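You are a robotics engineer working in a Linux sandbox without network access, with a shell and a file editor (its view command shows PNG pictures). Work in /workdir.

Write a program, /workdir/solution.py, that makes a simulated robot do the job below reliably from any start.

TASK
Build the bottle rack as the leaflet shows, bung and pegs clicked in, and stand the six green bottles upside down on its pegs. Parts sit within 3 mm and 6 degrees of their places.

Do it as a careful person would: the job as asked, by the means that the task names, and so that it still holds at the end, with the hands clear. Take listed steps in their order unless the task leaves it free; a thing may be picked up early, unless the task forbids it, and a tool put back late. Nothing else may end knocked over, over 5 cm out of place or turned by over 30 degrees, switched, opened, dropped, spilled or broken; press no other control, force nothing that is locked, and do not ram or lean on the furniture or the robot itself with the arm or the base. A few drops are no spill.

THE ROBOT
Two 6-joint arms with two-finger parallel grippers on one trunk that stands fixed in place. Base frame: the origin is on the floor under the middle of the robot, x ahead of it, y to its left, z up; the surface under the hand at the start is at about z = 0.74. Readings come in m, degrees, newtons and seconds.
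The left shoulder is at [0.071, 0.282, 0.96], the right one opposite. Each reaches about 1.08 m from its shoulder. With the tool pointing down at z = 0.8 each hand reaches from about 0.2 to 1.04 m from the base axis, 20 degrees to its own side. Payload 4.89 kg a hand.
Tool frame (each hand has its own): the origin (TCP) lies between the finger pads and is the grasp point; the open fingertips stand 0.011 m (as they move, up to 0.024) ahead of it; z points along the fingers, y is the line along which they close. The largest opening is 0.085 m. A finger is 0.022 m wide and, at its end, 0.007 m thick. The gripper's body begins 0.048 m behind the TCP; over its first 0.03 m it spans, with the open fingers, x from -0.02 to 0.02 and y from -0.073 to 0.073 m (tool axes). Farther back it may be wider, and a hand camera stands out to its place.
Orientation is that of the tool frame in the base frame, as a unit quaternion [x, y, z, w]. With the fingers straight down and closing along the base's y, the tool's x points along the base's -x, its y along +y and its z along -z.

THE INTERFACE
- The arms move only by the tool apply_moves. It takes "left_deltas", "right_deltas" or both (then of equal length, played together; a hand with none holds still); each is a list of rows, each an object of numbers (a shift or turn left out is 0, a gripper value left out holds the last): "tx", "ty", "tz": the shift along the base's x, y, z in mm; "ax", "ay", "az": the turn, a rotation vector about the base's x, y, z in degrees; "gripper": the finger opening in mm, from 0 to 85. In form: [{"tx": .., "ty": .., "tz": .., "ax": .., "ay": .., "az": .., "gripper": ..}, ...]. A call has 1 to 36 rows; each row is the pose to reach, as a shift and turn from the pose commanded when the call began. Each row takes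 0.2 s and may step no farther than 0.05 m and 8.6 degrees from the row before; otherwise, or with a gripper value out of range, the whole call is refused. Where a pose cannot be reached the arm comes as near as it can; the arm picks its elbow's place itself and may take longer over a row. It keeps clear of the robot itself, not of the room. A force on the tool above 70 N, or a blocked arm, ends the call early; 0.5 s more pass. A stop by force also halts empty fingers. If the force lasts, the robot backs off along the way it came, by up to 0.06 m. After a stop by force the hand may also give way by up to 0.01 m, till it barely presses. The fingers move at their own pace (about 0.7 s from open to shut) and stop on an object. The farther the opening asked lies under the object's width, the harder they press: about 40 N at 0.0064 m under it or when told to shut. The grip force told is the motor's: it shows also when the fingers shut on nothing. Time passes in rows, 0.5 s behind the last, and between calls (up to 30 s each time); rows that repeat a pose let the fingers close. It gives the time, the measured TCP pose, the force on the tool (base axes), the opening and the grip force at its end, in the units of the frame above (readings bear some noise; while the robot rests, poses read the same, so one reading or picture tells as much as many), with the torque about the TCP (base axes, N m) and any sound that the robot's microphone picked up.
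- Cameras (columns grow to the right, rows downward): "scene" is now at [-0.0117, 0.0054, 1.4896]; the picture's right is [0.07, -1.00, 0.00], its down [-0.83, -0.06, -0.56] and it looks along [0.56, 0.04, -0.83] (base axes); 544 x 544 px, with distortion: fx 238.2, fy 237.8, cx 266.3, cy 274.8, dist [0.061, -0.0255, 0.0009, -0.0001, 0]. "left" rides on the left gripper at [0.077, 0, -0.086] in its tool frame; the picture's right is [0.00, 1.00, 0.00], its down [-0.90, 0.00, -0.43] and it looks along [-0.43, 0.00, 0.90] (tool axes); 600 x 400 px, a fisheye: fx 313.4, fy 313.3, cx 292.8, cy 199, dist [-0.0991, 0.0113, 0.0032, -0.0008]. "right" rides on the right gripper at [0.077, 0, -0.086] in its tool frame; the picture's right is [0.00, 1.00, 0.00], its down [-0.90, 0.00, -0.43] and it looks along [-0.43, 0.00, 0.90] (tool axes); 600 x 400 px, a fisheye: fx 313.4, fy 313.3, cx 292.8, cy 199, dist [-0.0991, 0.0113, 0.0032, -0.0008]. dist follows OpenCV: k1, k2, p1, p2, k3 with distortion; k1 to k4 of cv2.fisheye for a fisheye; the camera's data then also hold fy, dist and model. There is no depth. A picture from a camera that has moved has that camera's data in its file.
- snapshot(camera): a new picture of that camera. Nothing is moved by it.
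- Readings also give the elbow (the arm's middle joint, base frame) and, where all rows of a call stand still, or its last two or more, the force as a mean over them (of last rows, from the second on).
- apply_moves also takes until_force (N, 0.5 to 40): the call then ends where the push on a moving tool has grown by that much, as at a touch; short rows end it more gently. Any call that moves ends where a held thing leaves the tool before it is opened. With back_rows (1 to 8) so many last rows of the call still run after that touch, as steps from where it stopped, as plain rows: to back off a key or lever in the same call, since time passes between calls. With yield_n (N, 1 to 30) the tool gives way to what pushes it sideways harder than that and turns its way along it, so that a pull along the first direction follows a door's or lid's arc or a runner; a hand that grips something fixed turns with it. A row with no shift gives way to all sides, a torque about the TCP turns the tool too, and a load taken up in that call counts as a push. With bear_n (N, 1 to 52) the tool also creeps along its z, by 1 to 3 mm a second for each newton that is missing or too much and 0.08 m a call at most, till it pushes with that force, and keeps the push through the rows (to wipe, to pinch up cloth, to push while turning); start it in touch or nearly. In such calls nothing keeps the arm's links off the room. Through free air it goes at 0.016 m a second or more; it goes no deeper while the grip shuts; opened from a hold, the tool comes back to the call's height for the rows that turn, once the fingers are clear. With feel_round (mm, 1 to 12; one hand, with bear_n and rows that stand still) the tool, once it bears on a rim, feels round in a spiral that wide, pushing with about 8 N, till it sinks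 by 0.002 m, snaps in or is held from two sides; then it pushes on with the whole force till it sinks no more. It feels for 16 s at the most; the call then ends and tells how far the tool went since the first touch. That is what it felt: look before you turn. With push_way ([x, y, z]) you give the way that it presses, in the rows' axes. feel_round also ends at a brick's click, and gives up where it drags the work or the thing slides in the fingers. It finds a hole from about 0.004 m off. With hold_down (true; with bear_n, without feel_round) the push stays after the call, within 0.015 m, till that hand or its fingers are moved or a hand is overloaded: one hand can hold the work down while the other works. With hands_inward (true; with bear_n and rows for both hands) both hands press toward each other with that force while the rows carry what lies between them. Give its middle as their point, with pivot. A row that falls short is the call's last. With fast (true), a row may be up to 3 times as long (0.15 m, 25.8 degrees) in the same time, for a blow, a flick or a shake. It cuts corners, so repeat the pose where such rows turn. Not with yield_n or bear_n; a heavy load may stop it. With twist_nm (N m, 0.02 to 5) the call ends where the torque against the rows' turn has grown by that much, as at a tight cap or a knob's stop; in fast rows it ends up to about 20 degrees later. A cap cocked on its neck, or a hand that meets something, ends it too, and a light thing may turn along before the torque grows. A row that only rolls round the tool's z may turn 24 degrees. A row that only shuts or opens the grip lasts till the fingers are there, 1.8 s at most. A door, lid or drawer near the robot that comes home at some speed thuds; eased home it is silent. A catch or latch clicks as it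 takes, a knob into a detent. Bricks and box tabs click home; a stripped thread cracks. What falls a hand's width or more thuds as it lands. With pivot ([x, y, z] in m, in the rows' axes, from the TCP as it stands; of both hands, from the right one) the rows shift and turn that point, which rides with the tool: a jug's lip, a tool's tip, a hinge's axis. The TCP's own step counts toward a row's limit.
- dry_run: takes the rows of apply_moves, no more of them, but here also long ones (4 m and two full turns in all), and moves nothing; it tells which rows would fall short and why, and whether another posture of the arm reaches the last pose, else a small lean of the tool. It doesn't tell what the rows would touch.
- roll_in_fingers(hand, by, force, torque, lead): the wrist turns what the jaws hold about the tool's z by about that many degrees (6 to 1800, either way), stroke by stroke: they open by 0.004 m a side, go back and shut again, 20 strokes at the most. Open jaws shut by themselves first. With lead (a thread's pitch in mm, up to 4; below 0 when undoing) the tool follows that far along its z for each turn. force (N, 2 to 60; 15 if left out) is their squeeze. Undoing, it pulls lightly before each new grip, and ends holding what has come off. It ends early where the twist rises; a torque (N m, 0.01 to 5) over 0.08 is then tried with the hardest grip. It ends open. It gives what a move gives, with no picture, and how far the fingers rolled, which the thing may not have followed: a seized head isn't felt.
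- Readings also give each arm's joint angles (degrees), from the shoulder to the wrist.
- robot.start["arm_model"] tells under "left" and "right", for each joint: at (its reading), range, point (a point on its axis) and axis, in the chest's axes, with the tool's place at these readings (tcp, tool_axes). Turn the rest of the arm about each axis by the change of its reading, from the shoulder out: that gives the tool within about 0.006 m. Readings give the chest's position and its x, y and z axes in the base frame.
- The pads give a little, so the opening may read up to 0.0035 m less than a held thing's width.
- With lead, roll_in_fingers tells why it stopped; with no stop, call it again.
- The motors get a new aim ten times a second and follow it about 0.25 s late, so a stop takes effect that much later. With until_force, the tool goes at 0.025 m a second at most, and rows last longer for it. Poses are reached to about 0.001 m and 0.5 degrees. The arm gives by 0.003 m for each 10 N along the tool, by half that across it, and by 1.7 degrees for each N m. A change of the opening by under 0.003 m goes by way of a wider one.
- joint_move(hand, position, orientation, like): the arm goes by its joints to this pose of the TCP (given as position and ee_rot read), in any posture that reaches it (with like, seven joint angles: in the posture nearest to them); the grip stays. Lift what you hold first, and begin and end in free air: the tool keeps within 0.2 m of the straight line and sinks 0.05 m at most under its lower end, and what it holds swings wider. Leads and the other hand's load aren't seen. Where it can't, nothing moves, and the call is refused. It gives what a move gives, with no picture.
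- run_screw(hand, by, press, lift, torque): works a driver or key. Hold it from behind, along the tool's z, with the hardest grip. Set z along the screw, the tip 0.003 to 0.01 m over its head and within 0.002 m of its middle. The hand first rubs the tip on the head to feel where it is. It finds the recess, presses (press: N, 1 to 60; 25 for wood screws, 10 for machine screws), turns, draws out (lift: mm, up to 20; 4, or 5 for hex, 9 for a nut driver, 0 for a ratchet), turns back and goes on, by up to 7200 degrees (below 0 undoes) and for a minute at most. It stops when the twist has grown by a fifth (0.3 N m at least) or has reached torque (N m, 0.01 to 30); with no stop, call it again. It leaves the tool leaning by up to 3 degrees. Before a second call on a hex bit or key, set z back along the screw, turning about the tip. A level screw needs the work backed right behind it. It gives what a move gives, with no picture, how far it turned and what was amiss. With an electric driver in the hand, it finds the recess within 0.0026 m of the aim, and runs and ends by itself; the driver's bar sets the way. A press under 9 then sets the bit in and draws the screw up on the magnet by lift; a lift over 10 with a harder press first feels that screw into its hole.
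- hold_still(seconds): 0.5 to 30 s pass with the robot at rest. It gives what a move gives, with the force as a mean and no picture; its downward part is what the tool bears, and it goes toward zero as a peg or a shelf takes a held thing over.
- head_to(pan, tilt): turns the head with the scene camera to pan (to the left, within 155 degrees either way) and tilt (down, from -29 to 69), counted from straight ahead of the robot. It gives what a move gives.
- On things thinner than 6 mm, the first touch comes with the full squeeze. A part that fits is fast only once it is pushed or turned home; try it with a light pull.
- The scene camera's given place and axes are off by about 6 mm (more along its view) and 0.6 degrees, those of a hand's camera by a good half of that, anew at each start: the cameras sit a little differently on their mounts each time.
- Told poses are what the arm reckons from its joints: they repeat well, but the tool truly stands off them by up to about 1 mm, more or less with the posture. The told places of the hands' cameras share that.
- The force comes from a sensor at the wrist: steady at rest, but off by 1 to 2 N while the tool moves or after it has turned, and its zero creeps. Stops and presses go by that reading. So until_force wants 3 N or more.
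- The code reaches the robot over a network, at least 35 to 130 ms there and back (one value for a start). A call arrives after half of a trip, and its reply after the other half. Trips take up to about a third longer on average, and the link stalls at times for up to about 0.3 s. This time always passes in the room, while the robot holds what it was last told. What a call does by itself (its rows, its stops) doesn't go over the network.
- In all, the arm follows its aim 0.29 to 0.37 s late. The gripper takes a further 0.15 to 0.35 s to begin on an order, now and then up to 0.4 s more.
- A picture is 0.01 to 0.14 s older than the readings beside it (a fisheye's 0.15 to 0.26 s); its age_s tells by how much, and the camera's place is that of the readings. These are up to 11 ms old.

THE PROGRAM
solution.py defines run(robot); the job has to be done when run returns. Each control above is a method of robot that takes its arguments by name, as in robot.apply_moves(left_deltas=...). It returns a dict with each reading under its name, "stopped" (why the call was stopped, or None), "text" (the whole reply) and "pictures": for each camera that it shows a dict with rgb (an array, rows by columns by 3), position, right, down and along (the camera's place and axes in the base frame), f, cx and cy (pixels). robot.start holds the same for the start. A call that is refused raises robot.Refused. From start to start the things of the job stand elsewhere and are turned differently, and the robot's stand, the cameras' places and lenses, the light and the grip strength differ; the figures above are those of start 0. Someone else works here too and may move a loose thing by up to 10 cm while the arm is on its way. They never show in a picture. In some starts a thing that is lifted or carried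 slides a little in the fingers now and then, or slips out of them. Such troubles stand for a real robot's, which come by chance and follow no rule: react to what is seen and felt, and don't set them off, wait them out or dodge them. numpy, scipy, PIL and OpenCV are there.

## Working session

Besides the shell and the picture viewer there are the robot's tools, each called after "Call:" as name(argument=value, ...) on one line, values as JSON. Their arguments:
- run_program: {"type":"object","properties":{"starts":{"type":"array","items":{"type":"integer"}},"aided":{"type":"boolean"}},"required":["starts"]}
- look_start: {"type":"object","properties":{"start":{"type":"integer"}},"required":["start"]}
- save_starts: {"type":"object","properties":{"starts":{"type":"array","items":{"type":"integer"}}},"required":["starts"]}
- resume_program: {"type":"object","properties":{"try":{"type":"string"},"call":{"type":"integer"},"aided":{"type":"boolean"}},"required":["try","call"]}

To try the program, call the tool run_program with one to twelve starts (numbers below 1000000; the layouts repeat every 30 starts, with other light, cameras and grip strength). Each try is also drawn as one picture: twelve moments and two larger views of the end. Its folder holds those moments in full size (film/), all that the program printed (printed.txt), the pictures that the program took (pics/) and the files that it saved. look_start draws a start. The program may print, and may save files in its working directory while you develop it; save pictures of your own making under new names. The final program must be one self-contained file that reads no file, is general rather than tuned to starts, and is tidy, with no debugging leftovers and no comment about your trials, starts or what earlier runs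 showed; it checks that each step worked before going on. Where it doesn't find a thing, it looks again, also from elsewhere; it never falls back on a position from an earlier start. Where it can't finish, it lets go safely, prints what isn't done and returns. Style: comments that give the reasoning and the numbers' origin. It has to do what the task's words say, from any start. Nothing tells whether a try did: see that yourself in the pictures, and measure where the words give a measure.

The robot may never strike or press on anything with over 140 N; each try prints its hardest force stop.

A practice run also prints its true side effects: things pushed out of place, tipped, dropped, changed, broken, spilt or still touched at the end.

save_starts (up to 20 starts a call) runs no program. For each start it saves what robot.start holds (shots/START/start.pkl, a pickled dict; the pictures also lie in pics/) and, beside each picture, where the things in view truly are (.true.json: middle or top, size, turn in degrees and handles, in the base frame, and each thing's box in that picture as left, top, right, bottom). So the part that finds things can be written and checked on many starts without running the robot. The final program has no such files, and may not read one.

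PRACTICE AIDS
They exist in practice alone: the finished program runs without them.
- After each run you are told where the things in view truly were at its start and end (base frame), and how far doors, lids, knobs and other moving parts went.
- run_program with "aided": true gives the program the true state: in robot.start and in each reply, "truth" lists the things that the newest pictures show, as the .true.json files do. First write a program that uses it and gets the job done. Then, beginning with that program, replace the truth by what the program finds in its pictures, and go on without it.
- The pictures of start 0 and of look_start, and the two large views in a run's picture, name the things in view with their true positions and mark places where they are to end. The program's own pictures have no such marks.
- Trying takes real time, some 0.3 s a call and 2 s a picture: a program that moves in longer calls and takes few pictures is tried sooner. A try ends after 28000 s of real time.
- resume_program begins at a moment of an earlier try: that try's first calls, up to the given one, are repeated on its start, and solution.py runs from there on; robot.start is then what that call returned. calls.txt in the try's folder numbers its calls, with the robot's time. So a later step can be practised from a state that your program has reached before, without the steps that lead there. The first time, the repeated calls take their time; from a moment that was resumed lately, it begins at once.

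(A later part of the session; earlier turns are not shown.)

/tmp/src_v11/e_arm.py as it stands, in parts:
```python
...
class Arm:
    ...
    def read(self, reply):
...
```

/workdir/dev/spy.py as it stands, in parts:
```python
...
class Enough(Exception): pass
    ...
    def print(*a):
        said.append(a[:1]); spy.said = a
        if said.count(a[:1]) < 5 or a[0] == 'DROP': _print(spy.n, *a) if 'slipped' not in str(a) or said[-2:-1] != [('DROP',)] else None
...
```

Call:
run_program(starts=[214,244,274,304,202,203,204,205,206,207,208,209])

```text
start 214: the program ran to its end; ended at 1093 s after 479 calls; force stops 1, the hardest at 70 N; side effects: none; picture: runs/059_start214/film.png
truly, at the start (base frame, m): drip pan middle [0.57, 0.158, 0.749], turned -86.0 degrees; peg rail middle [0.535, -0.098, 0.755], turned 0.0 degrees; peg rail middle [0.681, -0.363, 0.751], turned 0.0 degrees; stubby beer bottle middle [0.426, 0.52, 0.819], turned -92.0 degrees; stubby beer bottle middle [0.413, 0.431, 0.819], turned -102.0 degrees; stubby beer bottle middle [0.524, 0.438, 0.819], turned -151.0 degrees; stubby beer bottle middle [0.401, 0.236, 0.815], turned 142.0 degrees; stubby beer bottle middle [0.671, 0.566, 0.819], turned 104.0 degrees; stubby beer bottle middle [0.634, 0.416, 0.819], turned -65.0 degrees; drain bung middle [0.396, -0.202, 0.756], turned -176.0 degrees; bottle peg middle [0.37, -0.254, 0.785], turned -135.0 degrees; bottle peg middle [0.377, -0.388, 0.78], turned 2.0 degrees; bottle peg middle [0.369, 0.093, 0.78], turned 51.0 degrees; bottle peg middle [0.451, -0.175, 0.784], turned 87.0 degrees; bottle peg middle [0.751, -0.163, 0.78], turned -162.0 degrees; bottle peg middle [0.881, -0.205, 0.78], turned 14.0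 degrees
truly, at the end (base frame, m): drip pan middle [0.57, 0.159, 0.749], turned -86.0 degrees; peg rail middle [0.621, 0.163, 0.755], turned 94.0 degrees; peg rail middle [0.517, 0.155, 0.755], turned 94.0 degrees; stubby beer bottle middle [0.517, 0.155, 0.846], turned -68.0 degrees; stubby beer bottle middle [0.509, 0.247, 0.846], turned -88.0 degrees; stubby beer bottle middle [0.628, 0.072, 0.846], turned 10.0 degrees; stubby beer bottle middle [0.613, 0.254, 0.846], turned 63.0 degrees; stubby beer bottle middle [0.525, 0.063, 0.846], turned 120.0 degrees; stubby beer bottle middle [0.621, 0.162, 0.846], turned -78.0 degrees; drain bung middle [0.573, 0.113, 0.757], turned 169.0 degrees; bottle peg middle [0.524, 0.064, 0.798], turned 150.0 degrees; bottle peg middle [0.517, 0.155, 0.798], turned 96.0 degrees; bottle peg middle [0.614, 0.255, 0.798], turned 46.0 degrees; bottle peg middle [0.628, 0.072, 0.798], turned 92.0 degrees; bottle peg middle [0.621, 0.163, 0.798], turned -147.0 degrees; bottle peg middle [0.51, 0.247, 0.798], turned 49.0 degrees
Setback: a peg is stuck to what it stands on.
Setback: a peg is stuck to what it stands on.
Setback: stopped in row 4 (left hand): the force on the tool passed its limit at 70 N (the readings are from after the stop); the commanded pose is now the measured one.
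Setback: a peg is not where it was seen.
The rack is built and holds the six bottles.

start 244: the program ran to its end; ended at 1239 s after 550 calls; force stops 1, the hardest at 70 N; side effects: none; picture: runs/059_start244/film.png
truly, at the start (base frame, m): drip pan middle [0.57, 0.158, 0.749], turned -86.0 degrees; peg rail middle [0.535, -0.098, 0.755], turned 0.0 degrees; peg rail middle [0.681, -0.363, 0.751], turned 0.0 degrees; stubby beer bottle middle [0.426, 0.52, 0.819], turned -92.0 degrees; stubby beer bottle middle [0.413, 0.431, 0.819], turned -102.0 degrees; stubby beer bottle middle [0.524, 0.438, 0.819], turned -151.0 degrees; stubby beer bottle middle [0.401, 0.236, 0.815], turned 142.0 degrees; stubby beer bottle middle [0.671, 0.566, 0.819], turned 104.0 degrees; stubby beer bottle middle [0.634, 0.416, 0.819], turned -65.0 degrees; drain bung middle [0.396, -0.202, 0.756], turned -176.0 degrees; bottle peg middle [0.37, -0.254, 0.785], turned -135.0 degrees; bottle peg middle [0.377, -0.388, 0.78], turned 2.0 degrees; bottle peg middle [0.369, 0.093, 0.78], turned 51.0 degrees; bottle peg middle [0.451, -0.175, 0.784], turned 87.0 degrees; bottle peg middle [0.751, -0.163, 0.78], turned -162.0 degrees; bottle peg middle [0.881, -0.205, 0.78], turned 14.0 degrees
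truly, at the end (base frame, m): drip pan middle [0.57, 0.159, 0.749], turned -86.0 degrees; peg rail middle [0.622, 0.163, 0.755], turned 94.0 degrees; peg rail middle [0.519, 0.155, 0.755], turned 94.0 degrees; stubby beer bottle middle [0.519, 0.156, 0.846], turned -65.0 degrees; stubby beer bottle middle [0.512, 0.248, 0.846], turned -85.0 degrees; stubby beer bottle middle [0.628, 0.072, 0.846], turned 5.0 degrees; stubby beer bottle middle [0.614, 0.255, 0.846], turned 63.0 degrees; stubby beer bottle middle [0.526, 0.064, 0.846], turned 120.0 degrees; stubby beer bottle middle [0.621, 0.163, 0.846], turned -76.0 degrees; drain bung middle [0.574, 0.113, 0.757], turned 168.0 degrees; bottle peg middle [0.526, 0.064, 0.798], turned -123.0 degrees; bottle peg middle [0.519, 0.156, 0.798], turned 100.0 degrees; bottle peg middle [0.615, 0.255, 0.798], turned 42.0 degrees; bottle peg middle [0.629, 0.071, 0.798], turned 91.0 degrees; bottle peg middle [0.622, 0.163, 0.798], turned -148.0 degrees; bottle peg middle [0.512, 0.247, 0.798], turned 38.0 degrees
Setback: a peg is stuck to what it stands on.
Setback: a peg is stuck to what it stands on.
Setback: stopped in row 2 (left hand): the force on the tool passed its limit at 70 N (the readings are from after the stop); the commanded pose is now the measured one.
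Setback: a peg is not where it was seen.
Setback: the right hand's load slipped out.
The rack is built and holds the six bottles.

start 274: the program ran to its end; ended at 930 s after 424 calls; force stops 0; side effects: none; picture: runs/059_start274/film.png
truly, at the start (base frame, m): drip pan middle [0.57, 0.158, 0.749], turned -86.0 degrees; peg rail middle [0.535, -0.098, 0.755], turned 0.0 degrees; peg rail middle [0.681, -0.363, 0.751], turned 0.0 degrees; stubby beer bottle middle [0.426, 0.52, 0.819], turned -92.0 degrees; stubby beer bottle middle [0.413, 0.431, 0.819], turned -102.0 degrees; stubby beer bottle middle [0.524, 0.438, 0.819], turned -151.0 degrees; stubby beer bottle middle [0.401, 0.236, 0.815], turned 142.0 degrees; stubby beer bottle middle [0.671, 0.566, 0.819], turned 104.0 degrees; stubby beer bottle middle [0.634, 0.416, 0.819], turned -65.0 degrees; drain bung middle [0.396, -0.202, 0.756], turned -176.0 degrees; bottle peg middle [0.37, -0.254, 0.785], turned -135.0 degrees; bottle peg middle [0.377, -0.388, 0.78], turned 2.0 degrees; bottle peg middle [0.369, 0.093, 0.78], turned 51.0 degrees; bottle peg middle [0.451, -0.175, 0.784], turned 87.0 degrees; bottle peg middle [0.751, -0.163, 0.78], turned -162.0 degrees; bottle peg middle [0.881, -0.205, 0.78], turned 14.0 degrees
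truly, at the end (base frame, m): drip pan middle [0.571, 0.159, 0.749], turned -86.0 degrees; peg rail middle [0.623, 0.164, 0.755], turned 94.0 degrees; peg rail middle [0.518, 0.156, 0.755], turned 94.0 degrees; stubby beer bottle middle [0.517, 0.156, 0.846], turned -67.0 degrees; stubby beer bottle middle [0.51, 0.247, 0.846], turned -93.0 degrees; stubby beer bottle middle [0.629, 0.072, 0.846], turned 6.0 degrees; stubby beer bottle middle [0.615, 0.255, 0.846], turned 67.0 degrees; stubby beer bottle middle [0.525, 0.064, 0.846], turned 120.0 degrees; stubby beer bottle middle [0.622, 0.164, 0.846], turned -72.0 degrees; drain bung middle [0.574, 0.114, 0.757], turned 178.0 degrees; bottle peg middle [0.525, 0.064, 0.798], turned -77.0 degrees; bottle peg middle [0.518, 0.156, 0.798], turned 98.0 degrees; bottle peg middle [0.616, 0.256, 0.798], turned 46.0 degrees; bottle peg middle [0.63, 0.072, 0.798], turned 92.0 degrees; bottle peg middle [0.623, 0.164, 0.798], turned -147.0 degrees; bottle peg middle [0.511, 0.247, 0.798], turned 48.0 degrees
Setback: a peg is stuck to what it stands on.
Setback: a peg is stuck to what it stands on.
The rack is built and holds the six bottles.

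start 304: the program ran to its end; ended at 1233 s after 563 calls; force stops 1, the hardest at 70 N; side effects: none; picture: runs/059_start304/film.png
truly, at the start (base frame, m): drip pan middle [0.57, 0.158, 0.749], turned -86.0 degrees; peg rail middle [0.535, -0.098, 0.755], turned 0.0 degrees; peg rail middle [0.681, -0.363, 0.751], turned 0.0 degrees; stubby beer bottle middle [0.426, 0.52, 0.819], turned -92.0 degrees; stubby beer bottle middle [0.413, 0.431, 0.819], turned -102.0 degrees; stubby beer bottle middle [0.524, 0.438, 0.819], turned -151.0 degrees; stubby beer bottle middle [0.401, 0.236, 0.815], turned 142.0 degrees; stubby beer bottle middle [0.671, 0.566, 0.819], turned 104.0 degrees; stubby beer bottle middle [0.634, 0.416, 0.819], turned -65.0 degrees; drain bung middle [0.396, -0.202, 0.756], turned -176.0 degrees; bottle peg middle [0.37, -0.254, 0.785], turned -135.0 degrees; bottle peg middle [0.377, -0.388, 0.78], turned 2.0 degrees; bottle peg middle [0.369, 0.093, 0.78], turned 51.0 degrees; bottle peg middle [0.451, -0.175, 0.784], turned 87.0 degrees; bottle peg middle [0.751, -0.163, 0.78], turned -162.0 degrees; bottle peg middle [0.881, -0.205, 0.78], turned 14.0 degrees
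truly, at the end (base frame, m): drip pan middle [0.57, 0.156, 0.749], turned -86.0 degrees; peg rail middle [0.623, 0.16, 0.755], turned 95.0 degrees; peg rail middle [0.519, 0.152, 0.755], turned 94.0 degrees; stubby beer bottle middle [0.518, 0.152, 0.846], turned -74.0 degrees; stubby beer bottle middle [0.51, 0.243, 0.846], turned -93.0 degrees; stubby beer bottle middle [0.63, 0.068, 0.846], turned 6.0 degrees; stubby beer bottle middle [0.615, 0.251, 0.846], turned 63.0 degrees; stubby beer bottle middle [0.525, 0.061, 0.846], turned 120.0 degrees; stubby beer bottle middle [0.623, 0.159, 0.846], turned -80.0 degrees; drain bung middle [0.574, 0.111, 0.757], turned 169.0 degrees; bottle peg middle [0.526, 0.06, 0.798], turned 157.0 degrees; bottle peg middle [0.519, 0.152, 0.798], turned 97.0 degrees; bottle peg middle [0.63, 0.068, 0.798], turned 93.0 degrees; bottle peg middle [0.623, 0.16, 0.798], turned -147.0 degrees; bottle peg middle [0.511, 0.244, 0.798], turned 39.0 degrees; parts tray middle [0.543, 0.481, 0.746], turned -92.0 degrees
Setback: a peg is stuck to what it stands on.
Setback: a peg is stuck to what it stands on.
Setback: stopped in row 2 (left hand): the force on the tool passed its limit at 70 N (the readings are from after the stop); the commanded pose is now the measured one.
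Setback: a peg is not where it was seen.
The rack is built and holds the six bottles.

start 202: the program ran to its end; ended at 801 s after 376 calls; force stops 0; side effects: none; picture: runs/059_start202/film.png
truly, at the start (base frame, m): drip pan middle [0.754, -0.031, 0.749], turned -82.0 degrees; peg rail middle [0.735, -0.248, 0.755], turned 0.0 degrees; peg rail middle [0.735, -0.324, 0.755], turned 0.0 degrees; stubby beer bottle middle [0.777, 0.309, 0.819], turned -84.0 degrees; stubby beer bottle middle [0.575, 0.088, 0.815], turned -9.0 degrees; stubby beer bottle middle [0.598, 0.388, 0.819], turned 156.0 degrees; stubby beer bottle middle [0.608, 0.239, 0.819], turned -159.0 degrees; stubby beer bottle middle [0.821, 0.396, 0.819], turned -142.0 degrees; stubby beer bottle middle [0.693, 0.328, 0.819], turned -14.0 degrees; drain bung middle [0.671, -0.565, 0.752], turned 98.0 degrees; bottle peg middle [0.582, -0.17, 0.78], turned -6.0 degrees; bottle peg middle [0.944, -0.405, 0.78], turned -38.0 degrees; bottle peg middle [0.676, -0.409, 0.784], turned 136.0 degrees; bottle peg middle [0.75, -0.426, 0.784], turned 106.0 degrees; bottle peg middle [0.625, -0.529, 0.78], turned 93.0 degrees; bottle peg middle [0.534, -0.435, 0.78], turned 137.0 degrees
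truly, at the end (base frame, m): drip pan middle [0.755, -0.033, 0.749], turned -82.0 degrees; peg rail middle [0.807, -0.026, 0.755], turned 98.0 degrees; peg rail middle [0.704, -0.04, 0.755], turned 98.0 degrees; stubby beer bottle middle [0.819, -0.117, 0.846], turned -59.0 degrees; stubby beer bottle middle [0.794, 0.065, 0.846], turned -173.0 degrees; stubby beer bottle middle [0.716, -0.133, 0.846], turned 58.0 degrees; stubby beer bottle middle [0.807, -0.025, 0.846], turned 6.0 degrees; stubby beer bottle middle [0.703, -0.041, 0.846], turned 44.0 degrees; stubby beer bottle middle [0.691, 0.05, 0.846], turned -148.0 degrees; bottle peg middle [0.807, -0.026, 0.798], turned -21.0 degrees; bottle peg middle [0.795, 0.065, 0.798], turned 153.0 degrees; bottle peg middle [0.716, -0.131, 0.798], turned 110.0 degrees; bottle peg middle [0.704, -0.04, 0.798], turned 121.0 degrees; bottle peg middle [0.692, 0.051, 0.798], turned 154.0 degrees
Setback: the left hand's load slipped out.
The rack is built and holds the six bottles.

start 203: the program ran to its end; ended at 783 s after 370 calls; force stops 0; side effects: none; picture: runs/059_start203/film.png
truly, at the start (base frame, m): drip pan middle [0.622, -0.033, 0.749], turned -93.0 degrees; peg rail middle [0.585, -0.248, 0.755], turned 0.0 degrees; peg rail middle [0.585, -0.324, 0.755], turned 0.0 degrees; stubby beer bottle middle [0.543, 0.204, 0.819], turned -168.0 degrees; stubby beer bottle middle [0.456, 0.002, 0.815], turned 139.0 degrees; stubby beer bottle middle [0.585, 0.327, 0.819], turned -3.0 degrees; stubby beer bottle middle [0.456, 0.109, 0.815], turned -27.0 degrees; stubby beer bottle middle [0.715, 0.387, 0.819], turned 47.0 degrees; stubby beer bottle middle [0.671, 0.29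, 0.819], turned 29.0 degrees; drain bung middle [0.638, -0.509, 0.752], turned 108.0 degrees; bottle peg middle [0.535, -0.575, 0.78], turned 163.0 degrees; bottle peg middle [0.392, -0.255, 0.78], turned -157.0 degrees; bottle peg middle [0.464, -0.074, 0.78], turned 143.0 degrees; bottle peg middle [0.668, -0.451, 0.784], turned -65.0 degrees; bottle peg middle [0.861, -0.391, 0.78], turned 56.0 degrees; bottle peg middle [0.485, -0.512, 0.78], turned -88.0 degrees
truly, at the end (base frame, m): drip pan middle [0.623, -0.031, 0.749], turned -93.0 degrees; peg rail middle [0.674, -0.033, 0.755], turned 87.0 degrees; peg rail middle [0.57, -0.028, 0.755], turned 87.0 degrees; stubby beer bottle middle [0.669, -0.124, 0.846], turned 5.0 degrees; stubby beer bottle middle [0.678, 0.059, 0.846], turned 38.0 degrees; stubby beer bottle middle [0.571, -0.028, 0.846], turned -161.0 degrees; stubby beer bottle middle [0.674, -0.032, 0.846], turned -145.0 degrees; stubby beer bottle middle [0.565, -0.119, 0.846], turned 160.0 degrees; stubby beer bottle middle [0.574, 0.065, 0.846], turned 157.0 degrees; drain bung middle [0.62, -0.077, 0.757], turned 95.0 degrees; bottle peg middle [0.566, -0.12, 0.798], turned -170.0 degrees; bottle peg middle [0.675, -0.033, 0.798], turned -120.0 degrees; bottle peg middle [0.679, 0.059, 0.798], turned 100.0 degrees; bottle peg middle [0.67, -0.125, 0.798], turned -47.0 degrees; bottle peg middle [0.57, -0.028, 0.798], turned 73.0 degrees; bottle peg middle [0.575, 0.064, 0.798], turned -21.0 degrees
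Setback: a rail has not gone down between its ribs.
Setback: a rail has not gone down between its ribs.
The rack is built and holds the six bottles.

start 204: the program ran to its end; ended at 801 s after 366 calls; force stops 0; side effects: none; picture: runs/059_start204/film.png
truly, at the start (base frame, m): drip pan middle [0.669, -0.038, 0.749], turned -99.0 degrees; peg rail middle [0.639, -0.286, 0.755], turned 1.0 degrees; peg rail middle [0.64, -0.362, 0.755], turned 1.0 degrees; stubby beer bottle middle [0.602, 0.343, 0.819], turned 12.0 degrees; stubby beer bottle middle [0.475, 0.047, 0.815], turned -111.0 degrees; stubby beer bottle middle [0.667, 0.201, 0.819], turned -149.0 degrees; stubby beer bottle middle [0.495, 0.377, 0.819], turned 26.0 degrees; stubby beer bottle middle [0.714, 0.329, 0.819], turned -39.0 degrees; stubby beer bottle middle [0.495, 0.199, 0.819], turned -14.0 degrees; drain bung middle [0.919, -0.385, 0.752], turned -100.0 degrees; bottle peg middle [0.716, -0.419, 0.784], turned -40.0 degrees; bottle peg middle [0.525, -0.596, 0.78], turned 164.0 degrees; bottle peg middle [0.492, -0.177, 0.78], turned -13.0 degrees; bottle peg middle [0.932, -0.487, 0.78], turned 15.0 degrees; bottle peg middle [0.446, -0.521, 0.78], turned -71.0 degrees; bottle peg middle [0.774, -0.551, 0.78], turned 145.0 degrees
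truly, at the end (base frame, m): drip pan middle [0.67, -0.038, 0.749], turned -99.0 degrees; peg rail middle [0.721, -0.047, 0.755], turned 81.0 degrees; peg rail middle [0.618, -0.03, 0.755], turned 81.0 degrees; stubby beer bottle middle [0.617, -0.031, 0.846], turned -171.0 degrees; stubby beer bottle middle [0.734, 0.044, 0.846], turned -68.0 degrees; stubby beer bottle middle [0.72, -0.047, 0.846], turned -21.0 degrees; stubby beer bottle middle [0.604, -0.121, 0.846], turned 176.0 degrees; stubby beer bottle middle [0.632, 0.06, 0.846], turned -118.0 degrees; stubby beer bottle middle [0.707, -0.137, 0.846], turned -155.0 degrees; drain bung middle [0.663, -0.084, 0.757], turned -89.0 degrees; bottle peg middle [0.708, -0.138, 0.798], turned -28.0 degrees; bottle peg middle [0.619, -0.03, 0.798], turned -164.0 degrees; bottle peg middle [0.735, 0.044, 0.798], turned -3.0 degrees; bottle peg middle [0.605, -0.121, 0.798], turned 17.0 degrees; bottle peg middle [0.721, -0.047, 0.798], turned -69.0 degrees; bottle peg middle [0.633, 0.061, 0.798], turned -175.0 degrees
The rack is built and holds the six bottles.

start 205: the program ran to its end; ended at 769 s after 337 calls; force stops 0; side effects: none; picture: runs/059_start205/film.png
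truly, at the start (base frame, m): drip pan middle [0.701, 0.043, 0.749], turned -96.0 degrees; peg rail middle [0.684, -0.195, 0.755], turned 4.0 degrees; peg rail middle [0.66, -0.267, 0.755], turned 2.0 degrees; stubby beer bottle middle [0.53, 0.161, 0.815], turned -28.0 degrees; stubby beer bottle middle [0.703, 0.308, 0.819], turned 79.0 degrees; stubby beer bottle middle [0.665, 0.444, 0.819], turned -14.0 degrees; stubby beer bottle middle [0.526, 0.068, 0.815], turned 64.0 degrees; stubby beer bottle middle [0.792, 0.433, 0.819], turned -65.0 degrees; stubby beer bottle middle [0.804, 0.331, 0.819], turned 57.0 degrees; drain bung middle [0.753, -0.485, 0.752], turned 56.0 degrees; bottle peg middle [0.941, -0.235, 0.78], turned -165.0 degrees; bottle peg middle [0.716, -0.379, 0.784], turned 149.0 degrees; bottle peg middle [0.684, -0.496, 0.78], turned 93.0 degrees; bottle peg middle [0.554, -0.507, 0.78], turned 42.0 degrees; bottle peg middle [0.872, -0.408, 0.78], turned 157.0 degrees; bottle peg middle [0.888, -0.342, 0.78], turned -131.0 degrees
truly, at the end (base frame, m): drip pan middle [0.701, 0.043, 0.749], turned -95.0 degrees; peg rail middle [0.753, 0.038, 0.755], turned 85.0 degrees; peg rail middle [0.649, 0.049, 0.755], turned 85.0 degrees; stubby beer bottle middle [0.752, 0.038, 0.846], turned -138.0 degrees; stubby beer bottle middle [0.743, -0.054, 0.846], turned 127.0 degrees; stubby beer bottle middle [0.641, -0.042, 0.846], turned -142.0 degrees; stubby beer bottle middle [0.76, 0.129, 0.846], turned 111.0 degrees; stubby beer bottle middle [0.649, 0.049, 0.846], turned -90.0 degrees; stubby beer bottle middle [0.657, 0.14, 0.846], turned 148.0 degrees; drain bung middle [0.697, -0.002, 0.757], turned 70.0 degrees; bottle peg middle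 [0.744, -0.054, 0.798], turned -160.0 degrees; bottle peg middle [0.753, 0.038, 0.798], turned 161.0 degrees; bottle peg middle [0.658, 0.14, 0.798], turned 158.0 degrees; bottle peg middle [0.641, -0.043, 0.798], turned 67.0 degrees; bottle peg middle [0.65, 0.049, 0.798], turned -178.0 degrees; bottle peg middle [0.761, 0.13, 0.798], turned -76.0 degrees
The rack is built and holds the six bottles.

start 206: the program ran to its end; ended at 741 s after 340 calls; force stops 0; side effects: none; picture: runs/059_start206/film.png
truly, at the start (base frame, m): drip pan middle [0.728, -0.035, 0.749], turned -87.0 degrees; peg rail middle [0.735, -0.298, 0.755], turned 0.0 degrees; peg rail middle [0.735, -0.374, 0.755], turned 0.0 degrees; stubby beer bottle middle [0.627, 0.258, 0.819], turned 120.0 degrees; stubby beer bottle middle [0.553, -0.083, 0.815], turned -139.0 degrees; stubby beer bottle middle [0.638, 0.357, 0.819], turned -143.0 degrees; stubby beer bottle middle [0.746, 0.253, 0.819], turned -172.0 degrees; stubby beer bottle middle [0.749, 0.372, 0.819], turned 61.0 degrees; stubby beer bottle middle [0.87, 0.242, 0.819], turned -173.0 degrees; drain bung middle [0.935, -0.551, 0.752], turned -130.0 degrees; bottle peg middle [0.547, -0.48, 0.78], turned 20.0 degrees; bottle peg middle [0.722, -0.579, 0.78], turned -166.0 degrees; bottle peg middle [0.548, -0.336, 0.78], turned -7.0 degrees; bottle peg middle [0.612, -0.441, 0.784], turned 42.0 degrees; bottle peg middle [0.975, -0.378, 0.78], turned -62.0 degrees; bottle peg middle [0.576, -0.206, 0.78], turned 119.0 degrees
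truly, at the end (base frame, m): drip pan middle [0.728, -0.034, 0.749], turned -87.0 degrees; peg rail middle [0.779, -0.03, 0.755], turned 93.0 degrees; peg rail middle [0.676, -0.036, 0.755], turned 94.0 degrees; stubby beer bottle middle [0.784, -0.121, 0.846], turned 83.0 degrees; stubby beer bottle middle [0.772, 0.062, 0.846], turned -47.0 degrees; stubby beer bottle middle [0.675, -0.037, 0.846], turned -4.0 degrees; stubby beer bottle middle [0.778, -0.03, 0.846], turned 16.0 degrees; stubby beer bottle middle [0.682, -0.129, 0.846], turned 152.0 degrees; stubby beer bottle middle [0.669, 0.055, 0.846], turned -2.0 degrees; drain bung middle [0.731, -0.079, 0.757], turned -115.0 degrees; bottle peg middle [0.681, -0.128, 0.798], turned 32.0 degrees; bottle peg middle [0.676, -0.036, 0.798], turned -173.0 degrees; bottle peg middle [0.67, 0.056, 0.798], turned 17.0 degrees; bottle peg middle [0.785, -0.122, 0.798], turned 55.0 degrees; bottle peg middle [0.779, -0.03, 0.798], turned -69.0 degrees; bottle peg middle [0.774, 0.062, 0.798], turned 122.0 degrees
The rack is built and holds the six bottles.

start 207: the program ran to its end; ended at 1346 s after 514 calls; force stops 0; side effects: none; picture: runs/059_start207/film.png
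truly, at the start (base frame, m): drip pan middle [0.754, -0.018, 0.749], turned -76.0 degrees; peg rail middle [0.735, -0.248, 0.755], turned 0.0 degrees; peg rail middle [0.735, -0.324, 0.755], turned 0.0 degrees; stubby beer bottle middle [0.615, 0.405, 0.819], turned -151.0 degrees; stubby beer bottle middle [0.574, 0.119, 0.815], turned 179.0 degrees; stubby beer bottle middle [0.725, 0.403, 0.819], turned -72.0 degrees; stubby beer bottle middle [0.607, 0.255, 0.819], turned 131.0 degrees; stubby beer bottle middle [0.839, 0.346, 0.819], turned 148.0 degrees; stubby beer bottle middle [0.768, 0.251, 0.819], turned -151.0 degrees; drain bung middle [0.816, -0.497, 0.752], turned 81.0 degrees; bottle peg middle [0.557, -0.188, 0.78], turned -95.0 degrees; bottle peg middle [0.806, -0.433, 0.784], turned 130.0 degrees; bottle peg middle [0.965, -0.4, 0.78], turned -80.0 degrees; bottle peg middle [0.729, -0.451, 0.784], turned 160.0 degrees; bottle peg middle [0.676, -0.511, 0.78], turned -114.0 degrees; bottle peg middle [0.793, -0.545, 0.78], turned -76.0 degrees
truly, at the end (base frame, m): drip pan middle [0.755, -0.018, 0.749], turned -76.0 degrees; peg rail middle [0.806, -0.006, 0.755], turned 104.0 degrees; peg rail middle [0.705, -0.031, 0.755], turned 104.0 degrees; stubby beer bottle middle [0.726, -0.121, 0.846], turned 19.0 degrees; stubby beer bottle middle [0.783, 0.083, 0.846], turned -2.0 degrees; stubby beer bottle middle [0.704, -0.032, 0.846], turned -61.0 degrees; stubby beer bottle middle [0.827, -0.096, 0.846], turned 87.0 degrees; stubby beer bottle middle [0.682, 0.057, 0.846], turned 45.0 degrees; stubby beer bottle middle [0.806, -0.006, 0.846], turned 2.0 degrees; bottle peg middle [0.828, -0.095, 0.798], turned -91.0 degrees; bottle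 peg middle [0.806, -0.006, 0.798], turned 139.0 degrees; bottle peg middle [0.784, 0.083, 0.798], turned -66.0 degrees; bottle peg middle [0.727, -0.12, 0.798], turned -178.0 degrees; bottle peg middle [0.705, -0.031, 0.798], turned -101.0 degrees; bottle peg middle [0.683, 0.058, 0.798], turned -54.0 degrees
Setback: the right hand's load slipped out.
Setback: a close look shows no bung where one was seen.
Setback: a close look shows no bung where one was seen.
Setback: a close look shows no bung where one was seen.
Setback: no bung is within sight and reach.
The rack is built and holds the six bottles.

start 208: the program ran to its end; ended at 839 s after 381 calls; force stops 0; side effects: none; picture: runs/059_start208/film.png
truly, at the start (base frame, m): drip pan middle [0.623, 0.071, 0.749], turned -90.0 degrees; peg rail middle [0.585, -0.148, 0.755], turned 0.0 degrees; peg rail middle [0.585, -0.224, 0.755], turned 0.0 degrees; stubby beer bottle middle [0.59, 0.388, 0.819], turned -96.0 degrees; stubby beer bottle middle [0.502, 0.384, 0.819], turned -67.0 degrees; stubby beer bottle middle [0.565, 0.493, 0.819], turned 127.0 degrees; stubby beer bottle middle [0.455, 0.123, 0.815], turned 52.0 degrees; stubby beer bottle middle [0.693, 0.428, 0.819], turned -158.0 degrees; stubby beer bottle middle [0.65, 0.289, 0.819], turned -39.0 degrees; drain bung middle [0.798, -0.22, 0.752], turned -74.0 degrees; bottle peg middle [0.402, -0.255, 0.78], turned 74.0 degrees; bottle peg middle [0.542, -0.336, 0.784], turned 69.0 degrees; bottle peg middle [0.44, 0.017, 0.78], turned -40.0 degrees; bottle peg middle [0.723, -0.351, 0.784], turned -161.0 degrees; bottle peg middle [0.562, -0.426, 0.78], turned 36.0 degrees; bottle peg middle [0.795, -0.341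, 0.78], turned 167.0 degrees
truly, at the end (base frame, m): drip pan middle [0.624, 0.072, 0.749], turned -90.0 degrees; peg rail middle [0.676, 0.072, 0.755], turned 90.0 degrees; peg rail middle [0.572, 0.072, 0.755], turned 90.0 degrees; stubby beer bottle middle [0.676, -0.02, 0.846], turned -54.0 degrees; stubby beer bottle middle [0.572, 0.163, 0.846], turned -93.0 degrees; stubby beer bottle middle [0.572, -0.02, 0.846], turned 82.0 degrees; stubby beer bottle middle [0.676, 0.165, 0.846], turned 124.0 degrees; stubby beer bottle middle [0.572, 0.072, 0.846], turned 11.0 degrees; stubby beer bottle middle [0.676, 0.073, 0.846], turned -130.0 degrees; drain bung middle [0.624, 0.026, 0.757], turned -64.0 degrees; bottle peg middle [0.676, -0.02, 0.798], turned 103.0 degrees; bottle peg middle [0.676, 0.072, 0.798], turned 88.0 degrees; bottle peg middle [0.677, 0.164, 0.798], turned -40.0 degrees; bottle peg middle [0.572, -0.02, 0.798], turned -145.0 degrees; bottle peg middle [0.572, 0.072, 0.798], turned 51.0 degrees; bottle peg middle [0.573, 0.164, 0.798], turned -134.0 degrees
Setback: the right hand's load slipped out.
Setback: the right hand's load slipped out.
The rack is built and holds the six bottles.

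start 209: the program ran to its end; ended at 809 s after 384 calls; force stops 0; side effects: none; picture: runs/059_start209/film.png
truly, at the start (base frame, m): drip pan middle [0.615, 0.109, 0.749], turned -87.0 degrees; peg rail middle [0.589, -0.142, 0.755], turned 1.0 degrees; peg rail middle [0.59, -0.218, 0.755], turned 1.0 degrees; stubby beer bottle middle [0.465, 0.474, 0.819], turned -93.0 degrees; stubby beer bottle middle [0.48, 0.357, 0.819], turned -87.0 degrees; stubby beer bottle middle [0.547, 0.447, 0.819], turned -132.0 degrees; stubby beer bottle middle [0.554, 0.359, 0.819], turned -93.0 degrees; stubby beer bottle middle [0.681, 0.455, 0.819], turned 160.0 degrees; stubby beer bottle middle [0.626, 0.336, 0.819], turned 2.0 degrees; drain bung middle [0.51, -0.412, 0.752], turned 66.0 degrees; bottle peg middle [0.543, -0.317, 0.784], turned -82.0 degrees; bottle peg middle [0.616, -0.345, 0.784], turned -123.0 degrees; bottle peg middle [0.423, -0.417, 0.78], turned 8.0 degrees; bottle peg middle [0.435, -0.046, 0.78], turned 169.0 degrees; bottle peg middle [0.709, -0.339, 0.784], turned 7.0 degrees; bottle peg middle [0.806, -0.201, 0.78], turned -83.0 degrees
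truly, at the end (base frame, m): drip pan middle [0.615, 0.109, 0.749], turned -86.0 degrees; peg rail middle [0.667, 0.112, 0.755], turned 94.0 degrees; peg rail middle [0.563, 0.105, 0.755], turned 94.0 degrees; stubby beer bottle middle [0.57, 0.012, 0.846], turned -53.0 degrees; stubby beer bottle middle [0.672, 0.019, 0.846], turned -59.0 degrees; stubby beer bottle middle [0.556, 0.197, 0.846], turned -23.0 degrees; stubby beer bottle middle [0.666, 0.111, 0.846], turned -53.0 degrees; stubby beer bottle middle [0.563, 0.105, 0.846], turned 53.0 degrees; stubby beer bottle middle [0.66, 0.203, 0.846], turned -158.0 degrees; drain bung middle [0.618, 0.063, 0.757], turned 90.0 degrees; bottle peg middle [0.569, 0.013, 0.798], turned -68.0 degrees; bottle peg middle [0.667, 0.112, 0.798], turned -99.0 degrees; bottle peg middle [0.557, 0.197, 0.798], turned -17.0 degrees; bottle peg middle [0.673, 0.02, 0.798], turned 163.0 degrees; bottle peg middle [0.563, 0.105, 0.798], turned 31.0 degrees; bottle peg middle [0.661, 0.203, 0.798], turned -69.0 degrees
Setback: a rail has not gone down between its ribs.
The rack is built and holds the six bottles.
```

```bash
cd /workdir; for s in 202 207 304; do ls runs/059_start$s/pics/*.png | tail -3 | tr '\n' ' '; echo; done; python - <<'E'
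import cv2,glob,numpy as np
rows=[]
for s in (202,207,304):
    fs=sorted(glob.glob(f'/workdir/runs/059_start{s}/pics/*.png'))[-3:]
    rows.append(np.hstack([cv2.resize(cv2.imread(f)[40:340,120:480],None,fx=1.15,fy=1.15) for f in fs]))
cv2.imwrite('/workdir/view/v.png',np.vstack(rows))
E
cat /tmp/meas.py | head -30
```

```text
runs/059_start202/pics/417_right.png runs/059_start202/pics/419_right.png runs/059_start202/pics/421_right.png 
runs/059_start207/pics/549_right.png runs/059_start207/pics/551_right.png runs/059_start207/pics/553_right.png 
runs/059_start304/pics/611_right.png runs/059_start304/pics/614_right.png runs/059_start304/pics/616_right.png 
import numpy as np
# end truth of batch 046: pan(x,y,yaw); rails(x,y,yaw); bottles; bung; pegs
D={190:((.732,-.021,-91),[(.783,-.022,89),(.679,-.02,89)],[(.679,-.019),(.679,.072),(.678,-.111),(.784,.071),(.783,-.021),(.781,-.113)],(.731,-.067),[(.678,-.111),(.679,-.019),(.681,.073),(.782,-.114),(.783,-.022),(.785,.07)]),
191:((.552,.013,179),[(.551,-.038,-1),(.552,.065,-1)],[(.458,-.036),(.551,-.039),(.46,.066),(.552,.065),(.642,-.04),(.644,.064)],(.506,.014),[(.553,.065),(.645,.064),(.459,-.037),(.551,-.038),(.643,-.04)]),
192:((.621,.087,-88),[(.673,.088,92),(.57,.086,-89)],[(.572,-.007),(.568,.178),(.57,.086),(.669,.18),(.672,.089),(.675,-.003)],(.623,.041),[(.568,.178),(.673,.088),(.671,.18),(.676,-.004),(.57,.086),(.572,-.006)]),
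193:((.59,-.064,-96),[(.642,-.069,84),(.538,-.058,84)],[(.529,-.15),(.65,.023),(.538,-.058),(.631,-.161),(.547,.034),(.641,-.07)],(.585,-.11),[(.529,-.15),(.642,-.069),(.651,.022),(.632,-.161),(.539,-.058),(.548,.033)]),
194:((.639,.084,77),[(.588,.095,77),(.69,.073,77)],[(.607,.184),(.669,-.017),(.709,.163),(.587,.096),(.69,.072),(.568,.005)],None,[(.67,-.017),(.588,.095),(.71,.162),(.568,.005),(.69,.073),(.608,.185)]),
195:((.676,.029,-14),[(.688,.08,-14),(.663,-.021,166)],[(.598,.102),(.573,.001),(.752,-.043),(.777,.059),(.662,-.02),(.688,.08)],(.721,.018),[(.599,.102),(.688,.08),(.778,.058),(.753,-.043),(.663,-.021),(.574,.001)]),
196:((.576,.057,-97),[(.628,.051,83),(.524,.065,83)],[(.628,.052),(.615,-.04),(.512,-.026),(.64,.143),(.523,.065),(.536,.156)],(.57,.012),[(.616,-.04),(.628,.051),(.64,.142),(.513,-.027),(.524,.065),(.536,.156)]),
197:((.649,.098,-82),[(.701,.104,98),(.598,.091,98)],[(.585,.182),(.688,.195),(.597,.09),(.7,.103),(.609,0),(.713,.012)],(.655,.052),[(.713,.013),(.598,.091),(.689,.196),(.61,0),(.701,.104),(.585,.182)]),
198:((.532,.043,2),[(.529,.095,2),(.533,-.009,2)],[(.44,-.013),(.437,.09),(.532,-.01),(.62,.098),(.624,-.006),(.528,.095)],(.578,.045),[(.441,-.013),(.533,-.009),(.621,.098),(.437,.091),(.529,.095),(.625,-.006)]),
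199:((.625,.068,-179),[(.626,.016,1),(.623,.12,1)],[(.623,.12),(.716,.122),(.625,.015),(.535,.014),(.531,.117),(.717,.017)],(.579,.067),[(.534,.014),(.626,.016),(.718,.018),(.531,.118),(.623,.12),(.715,.122)]),
200:((.74,-.018,-84),[(.792,-.012,96),(.688,-.023,96)],[(.791,-.012),(.782,.079),(.687,-.023),(.8,-.104),(.696,-.114),(.678,.069)],(.745,-.064),[(.801,-.104),(.688,-.023),(.783,.079),(.697,-.114),(.792,-.012),(.679,.069)]),
201:((.598,.027,-87),[(.546,.024,93),(.651,.029,93)],[(.551,-.068),(.651,.029),(.656,-.064),(.54,.115),(.545,.024),(.644,.121)],(.601,-.019),[(.552,-.068),(.651,.029),(.541,.116),(.656,-.063),(.546,.024),(.645,.121)])}
S=np.array([(x,y) for x in(-92,0,92) for y in(-52,52)])
for k,(p,r,b,g,q) in D.items():
    a=np.radians(p[2]); R=np.array([[np.cos(a),-np.sin(a)],[np.sin(a),np.cos(a)]]); L=lambda t:(np.array(t)[...,:2]-p[:2])@R*1000
    d=lambda P,S:np.linalg.norm(L(P)[:,None]-np.array(S),axis=2).min(1).max()
    print(k,'rail %.1f mm %d deg'%(d(r,[(0,52),(0,-52)]),max(abs((x[2]-p[2]+90)%180-90) for x in r)),'peg %.1f bottle %.1f'%(d(q,S),d(b,S)),'bung %.1f'%d([g],[(46,0)]) if g else '')
```

View /workdir/view/v.png

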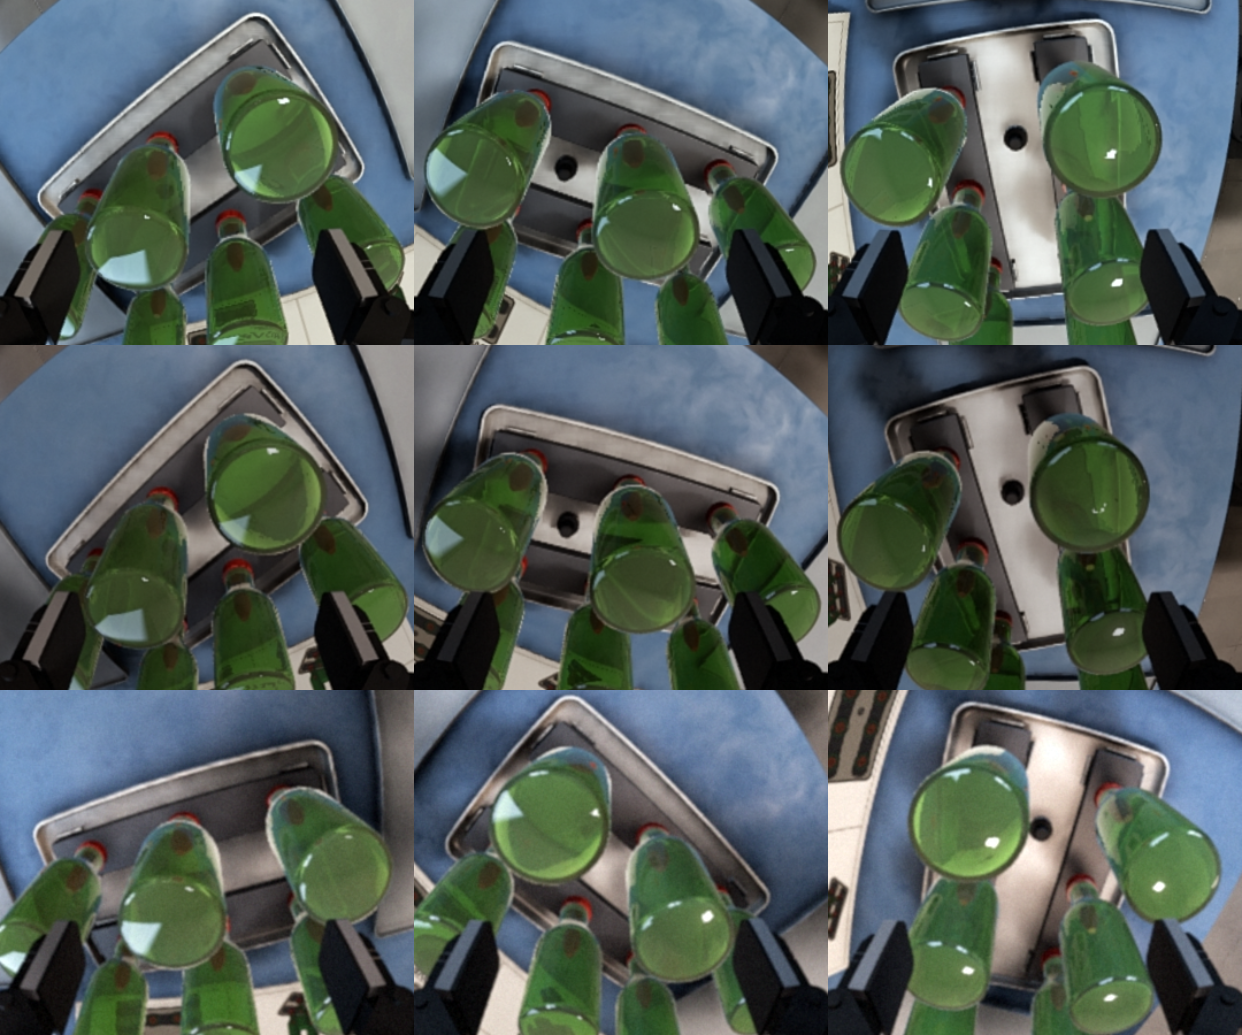

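```bash
cd /workdir && cat > /tmp/meas2.py <<'E'
import numpy as np
D={214:((.57,.159,-86),[(.621,.163,94),(.517,.155,94)],[(.517,.155),(.509,.247),(.628,.072),(.613,.254),(.525,.063),(.621,.162)],(.573,.113),[(.524,.064),(.517,.155),(.614,.255),(.628,.072),(.621,.163),(.51,.247)]),
244:((.57,.159,-86),[(.622,.163,94),(.519,.155,94)],[(.519,.156),(.512,.248),(.628,.072),(.614,.255),(.526,.064),(.621,.163)],(.574,.113),[(.526,.064),(.519,.156),(.615,.255),(.629,.071),(.622,.163),(.512,.247)]),
274:((.571,.159,-86),[(.623,.164,94),(.518,.156,94)],[(.517,.156),(.51,.247),(.629,.072),(.615,.255),(.525,.064),(.622,.164)],(.574,.114),[(.525,.064),(.518,.156),(.616,.256),(.63,.072),(.623,.164),(.511,.247)]),
304:((.57,.156,-86),[(.623,.16,95),(.519,.152,94)],[(.518,.152),(.51,.243),(.63,.068),(.615,.251),(.525,.061),(.623,.159)],(.574,.111),[(.526,.06),(.519,.152),(.63,.068),(.623,.16),(.511,.244)]),
202:((.755,-.033,-82),[(.807,-.026,98),(.704,-.04,98)],[(.819,-.117),(.794,.065),(.716,-.133),(.807,-.025),(.703,-.041),(.691,.05)],None,[(.807,-.026),(.795,.065),(.716,-.131),(.704,-.04),(.692,.051)]),
203:((.623,-.031,-93),[(.674,-.033,87),(.57,-.028,87)],[(.669,-.124),(.678,.059),(.571,-.028),(.674,-.032),(.565,-.119),(.574,.065)],(.62,-.077),[(.566,-.12),(.675,-.033),(.679,.059),(.67,-.125),(.57,-.028),(.575,.064)]),
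204:((.67,-.038,-99),[(.721,-.047,81),(.618,-.03,81)],[(.617,-.031),(.734,.044),(.72,-.047),(.604,-.121),(.632,.06),(.707,-.137)],(.663,-.084),[(.708,-.138),(.619,-.03),(.735,.044),(.605,-.121),(.721,-.047),(.633,.061)]),
205:((.701,.043,-95),[(.753,.038,85),(.649,.049,85)],[(.752,.038),(.743,-.054),(.641,-.042),(.76,.129),(.649,.049),(.657,.14)],(.697,-.002),[(.744,-.054),(.753,.038),(.658,.14),(.641,-.043),(.65,.049),(.761,.13)]),
206:((.728,-.034,-87),[(.779,-.03,93),(.676,-.036,94)],[(.784,-.121),(.772,.062),(.675,-.037),(.778,-.03),(.682,-.129),(.669,.055)],(.731,-.079),[(.681,-.128),(.676,-.036),(.67,.056),(.785,-.122),(.779,-.03),(.774,.062)]),
207:((.755,-.018,-76),[(.806,-.006,104),(.705,-.031,104)],[(.726,-.121),(.783,.083),(.704,-.032),(.827,-.096),(.682,.057),(.806,-.006)],None,[(.828,-.095),(.806,-.006),(.784,.083),(.727,-.12),(.705,-.031),(.683,.058)]),
208:((.624,.072,-90),[(.676,.072,90),(.572,.072,90)],[(.676,-.02),(.572,.163),(.572,-.02),(.676,.165),(.572,.072),(.676,.073)],(.624,.026),[(.676,-.02),(.676,.072),(.677,.164),(.572,-.02),(.572,.072),(.573,.164)]),
209:((.615,.109,-86),[(.667,.112,94),(.563,.105,94)],[(.57,.012),(.672,.019),(.556,.197),(.666,.111),(.563,.105),(.66,.203)],(.618,.063),[(.569,.013),(.667,.112),(.557,.197),(.673,.02),(.563,.105),(.661,.203)])}
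E
tail -5 /tmp/meas.py >> /tmp/meas2.py; python /tmp/meas2.py; for s in 214 244 304; do grep -n -B3 -A1 -i "limit\|70 N" runs/059_start$s/calls.txt | cut -c1-150; echo; done | head -30; sed -n 150,153p runs/059_start214/calls.txt | cut -c1-200; ls runs/059_start244/film | tr '\n' ' '
```

```text
214 rail 1.2 mm 0 deg peg 1.7 bottle 2.7 bung 0.2
244 rail 0.9 mm 0 deg peg 1.5 bottle 1.6 bung 0.8
274 rail 1.4 mm 0 deg peg 1.7 bottle 2.7 bung 0.9
304 rail 1.2 mm 1 deg peg 1.7 bottle 2.1 bung 1.2
202 rail 0.6 mm 0 deg peg 1.4 bottle 1.7 
203 rail 1.2 mm 0 deg peg 1.1 bottle 2.4 bung 0.6
204 rail 0.9 mm 0 deg peg 1.4 bottle 2.0 bung 0.6
205 rail 1.5 mm 0 deg peg 1.7 bottle 2.1 bung 0.8
206 rail 1.6 mm 1 deg peg 1.8 bottle 3.4 bung 1.1
207 rail 0.8 mm 0 deg peg 1.2 bottle 1.7 
208 rail 0.0 mm 0 deg peg 1.0 bottle 1.0 bung 0.0
209 rail 0.6 mm 0 deg peg 1.5 bottle 2.3 bung 0.2



150 326.6 s apply_moves
151 328.8 s apply_moves
152 330.0 s apply_moves
153 332.5 s apply_moves
00_0s.png 01_68s.png 02_106s.png 03_155s.png 04_220s.png 05_313s.png 06_389s.png 07_535s.png 08_739s.png 09_913s.png 10_1069s.png 11_1239s.png 
```

```bash
cd /workdir && python - <<'E'
exec(open('/tmp/meas2.py').read().split('S=np')[0])
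o=[]
for k,(p,r,b,g,q) in D.items():
    for x in q:
        d=np.array(b)-x; o.append(d[np.linalg.norm(d,axis=1).argmin()]*1000)
o=np.array(o); print('bottle off its peg: mean',o.mean(0).round(2),'max',np.linalg.norm(o,axis=1).max().round(1))
import cv2,glob
rows=[]
for s in (214,244,274,304):
    fs=sorted(glob.glob(f'runs/059_start{s}/film/*.png')); a,b=cv2.imread(fs[0]),cv2.imread(fs[11]); h=a.shape[0]
    c=lambda i:cv2.resize(i[int(h*.40):int(h*.64),int(h*.5):int(h*.78)],(308,264),interpolation=cv2.INTER_CUBIC)
    rows.append(np.vstack([c(a),c(b)]))
cv2.imwrite('view/v.png',np.hstack(rows))
E
```

```text
bottle off its peg: mean [-0.66 -0.16] max 2.2
```

View /workdir/view/v.png

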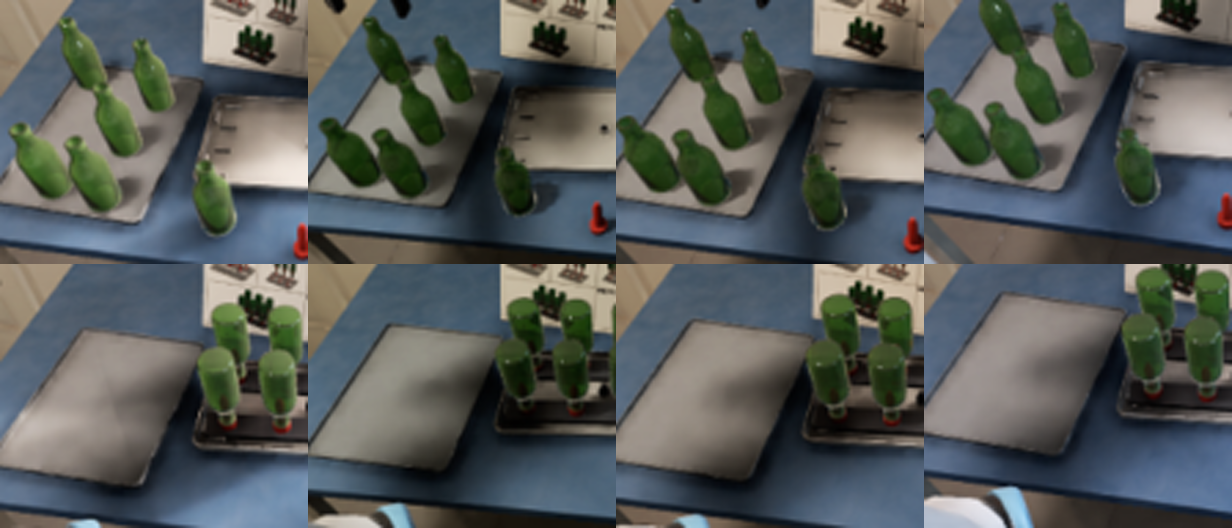

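```bash
cd /workdir && cmp solution.py /tmp/solution_v11.py && echo same && wc -l solution.py && python -c "import ast;ast.parse(open('solution.py').read());print('parses')" && grep -n -i -E "open\(|np\.load|pickle|imwrite|imread|\.save\(|truth|dev only|debug|TODO" solution.py; grep -n -i -E "\b(start [0-9]+|trial|tries|earlier run|practice|layout)\b" solution.py; ls; ls -d */ | head -30
```

```text
same
1702 solution.py
parses
1045:        """Whether a thing has snagged twice, and three tries to work it loose have failed."""
dev
pics
runs
shots
solution.py
src
start0
view
dev/
pics/
runs/
shots/
src/
start0/
view/
```

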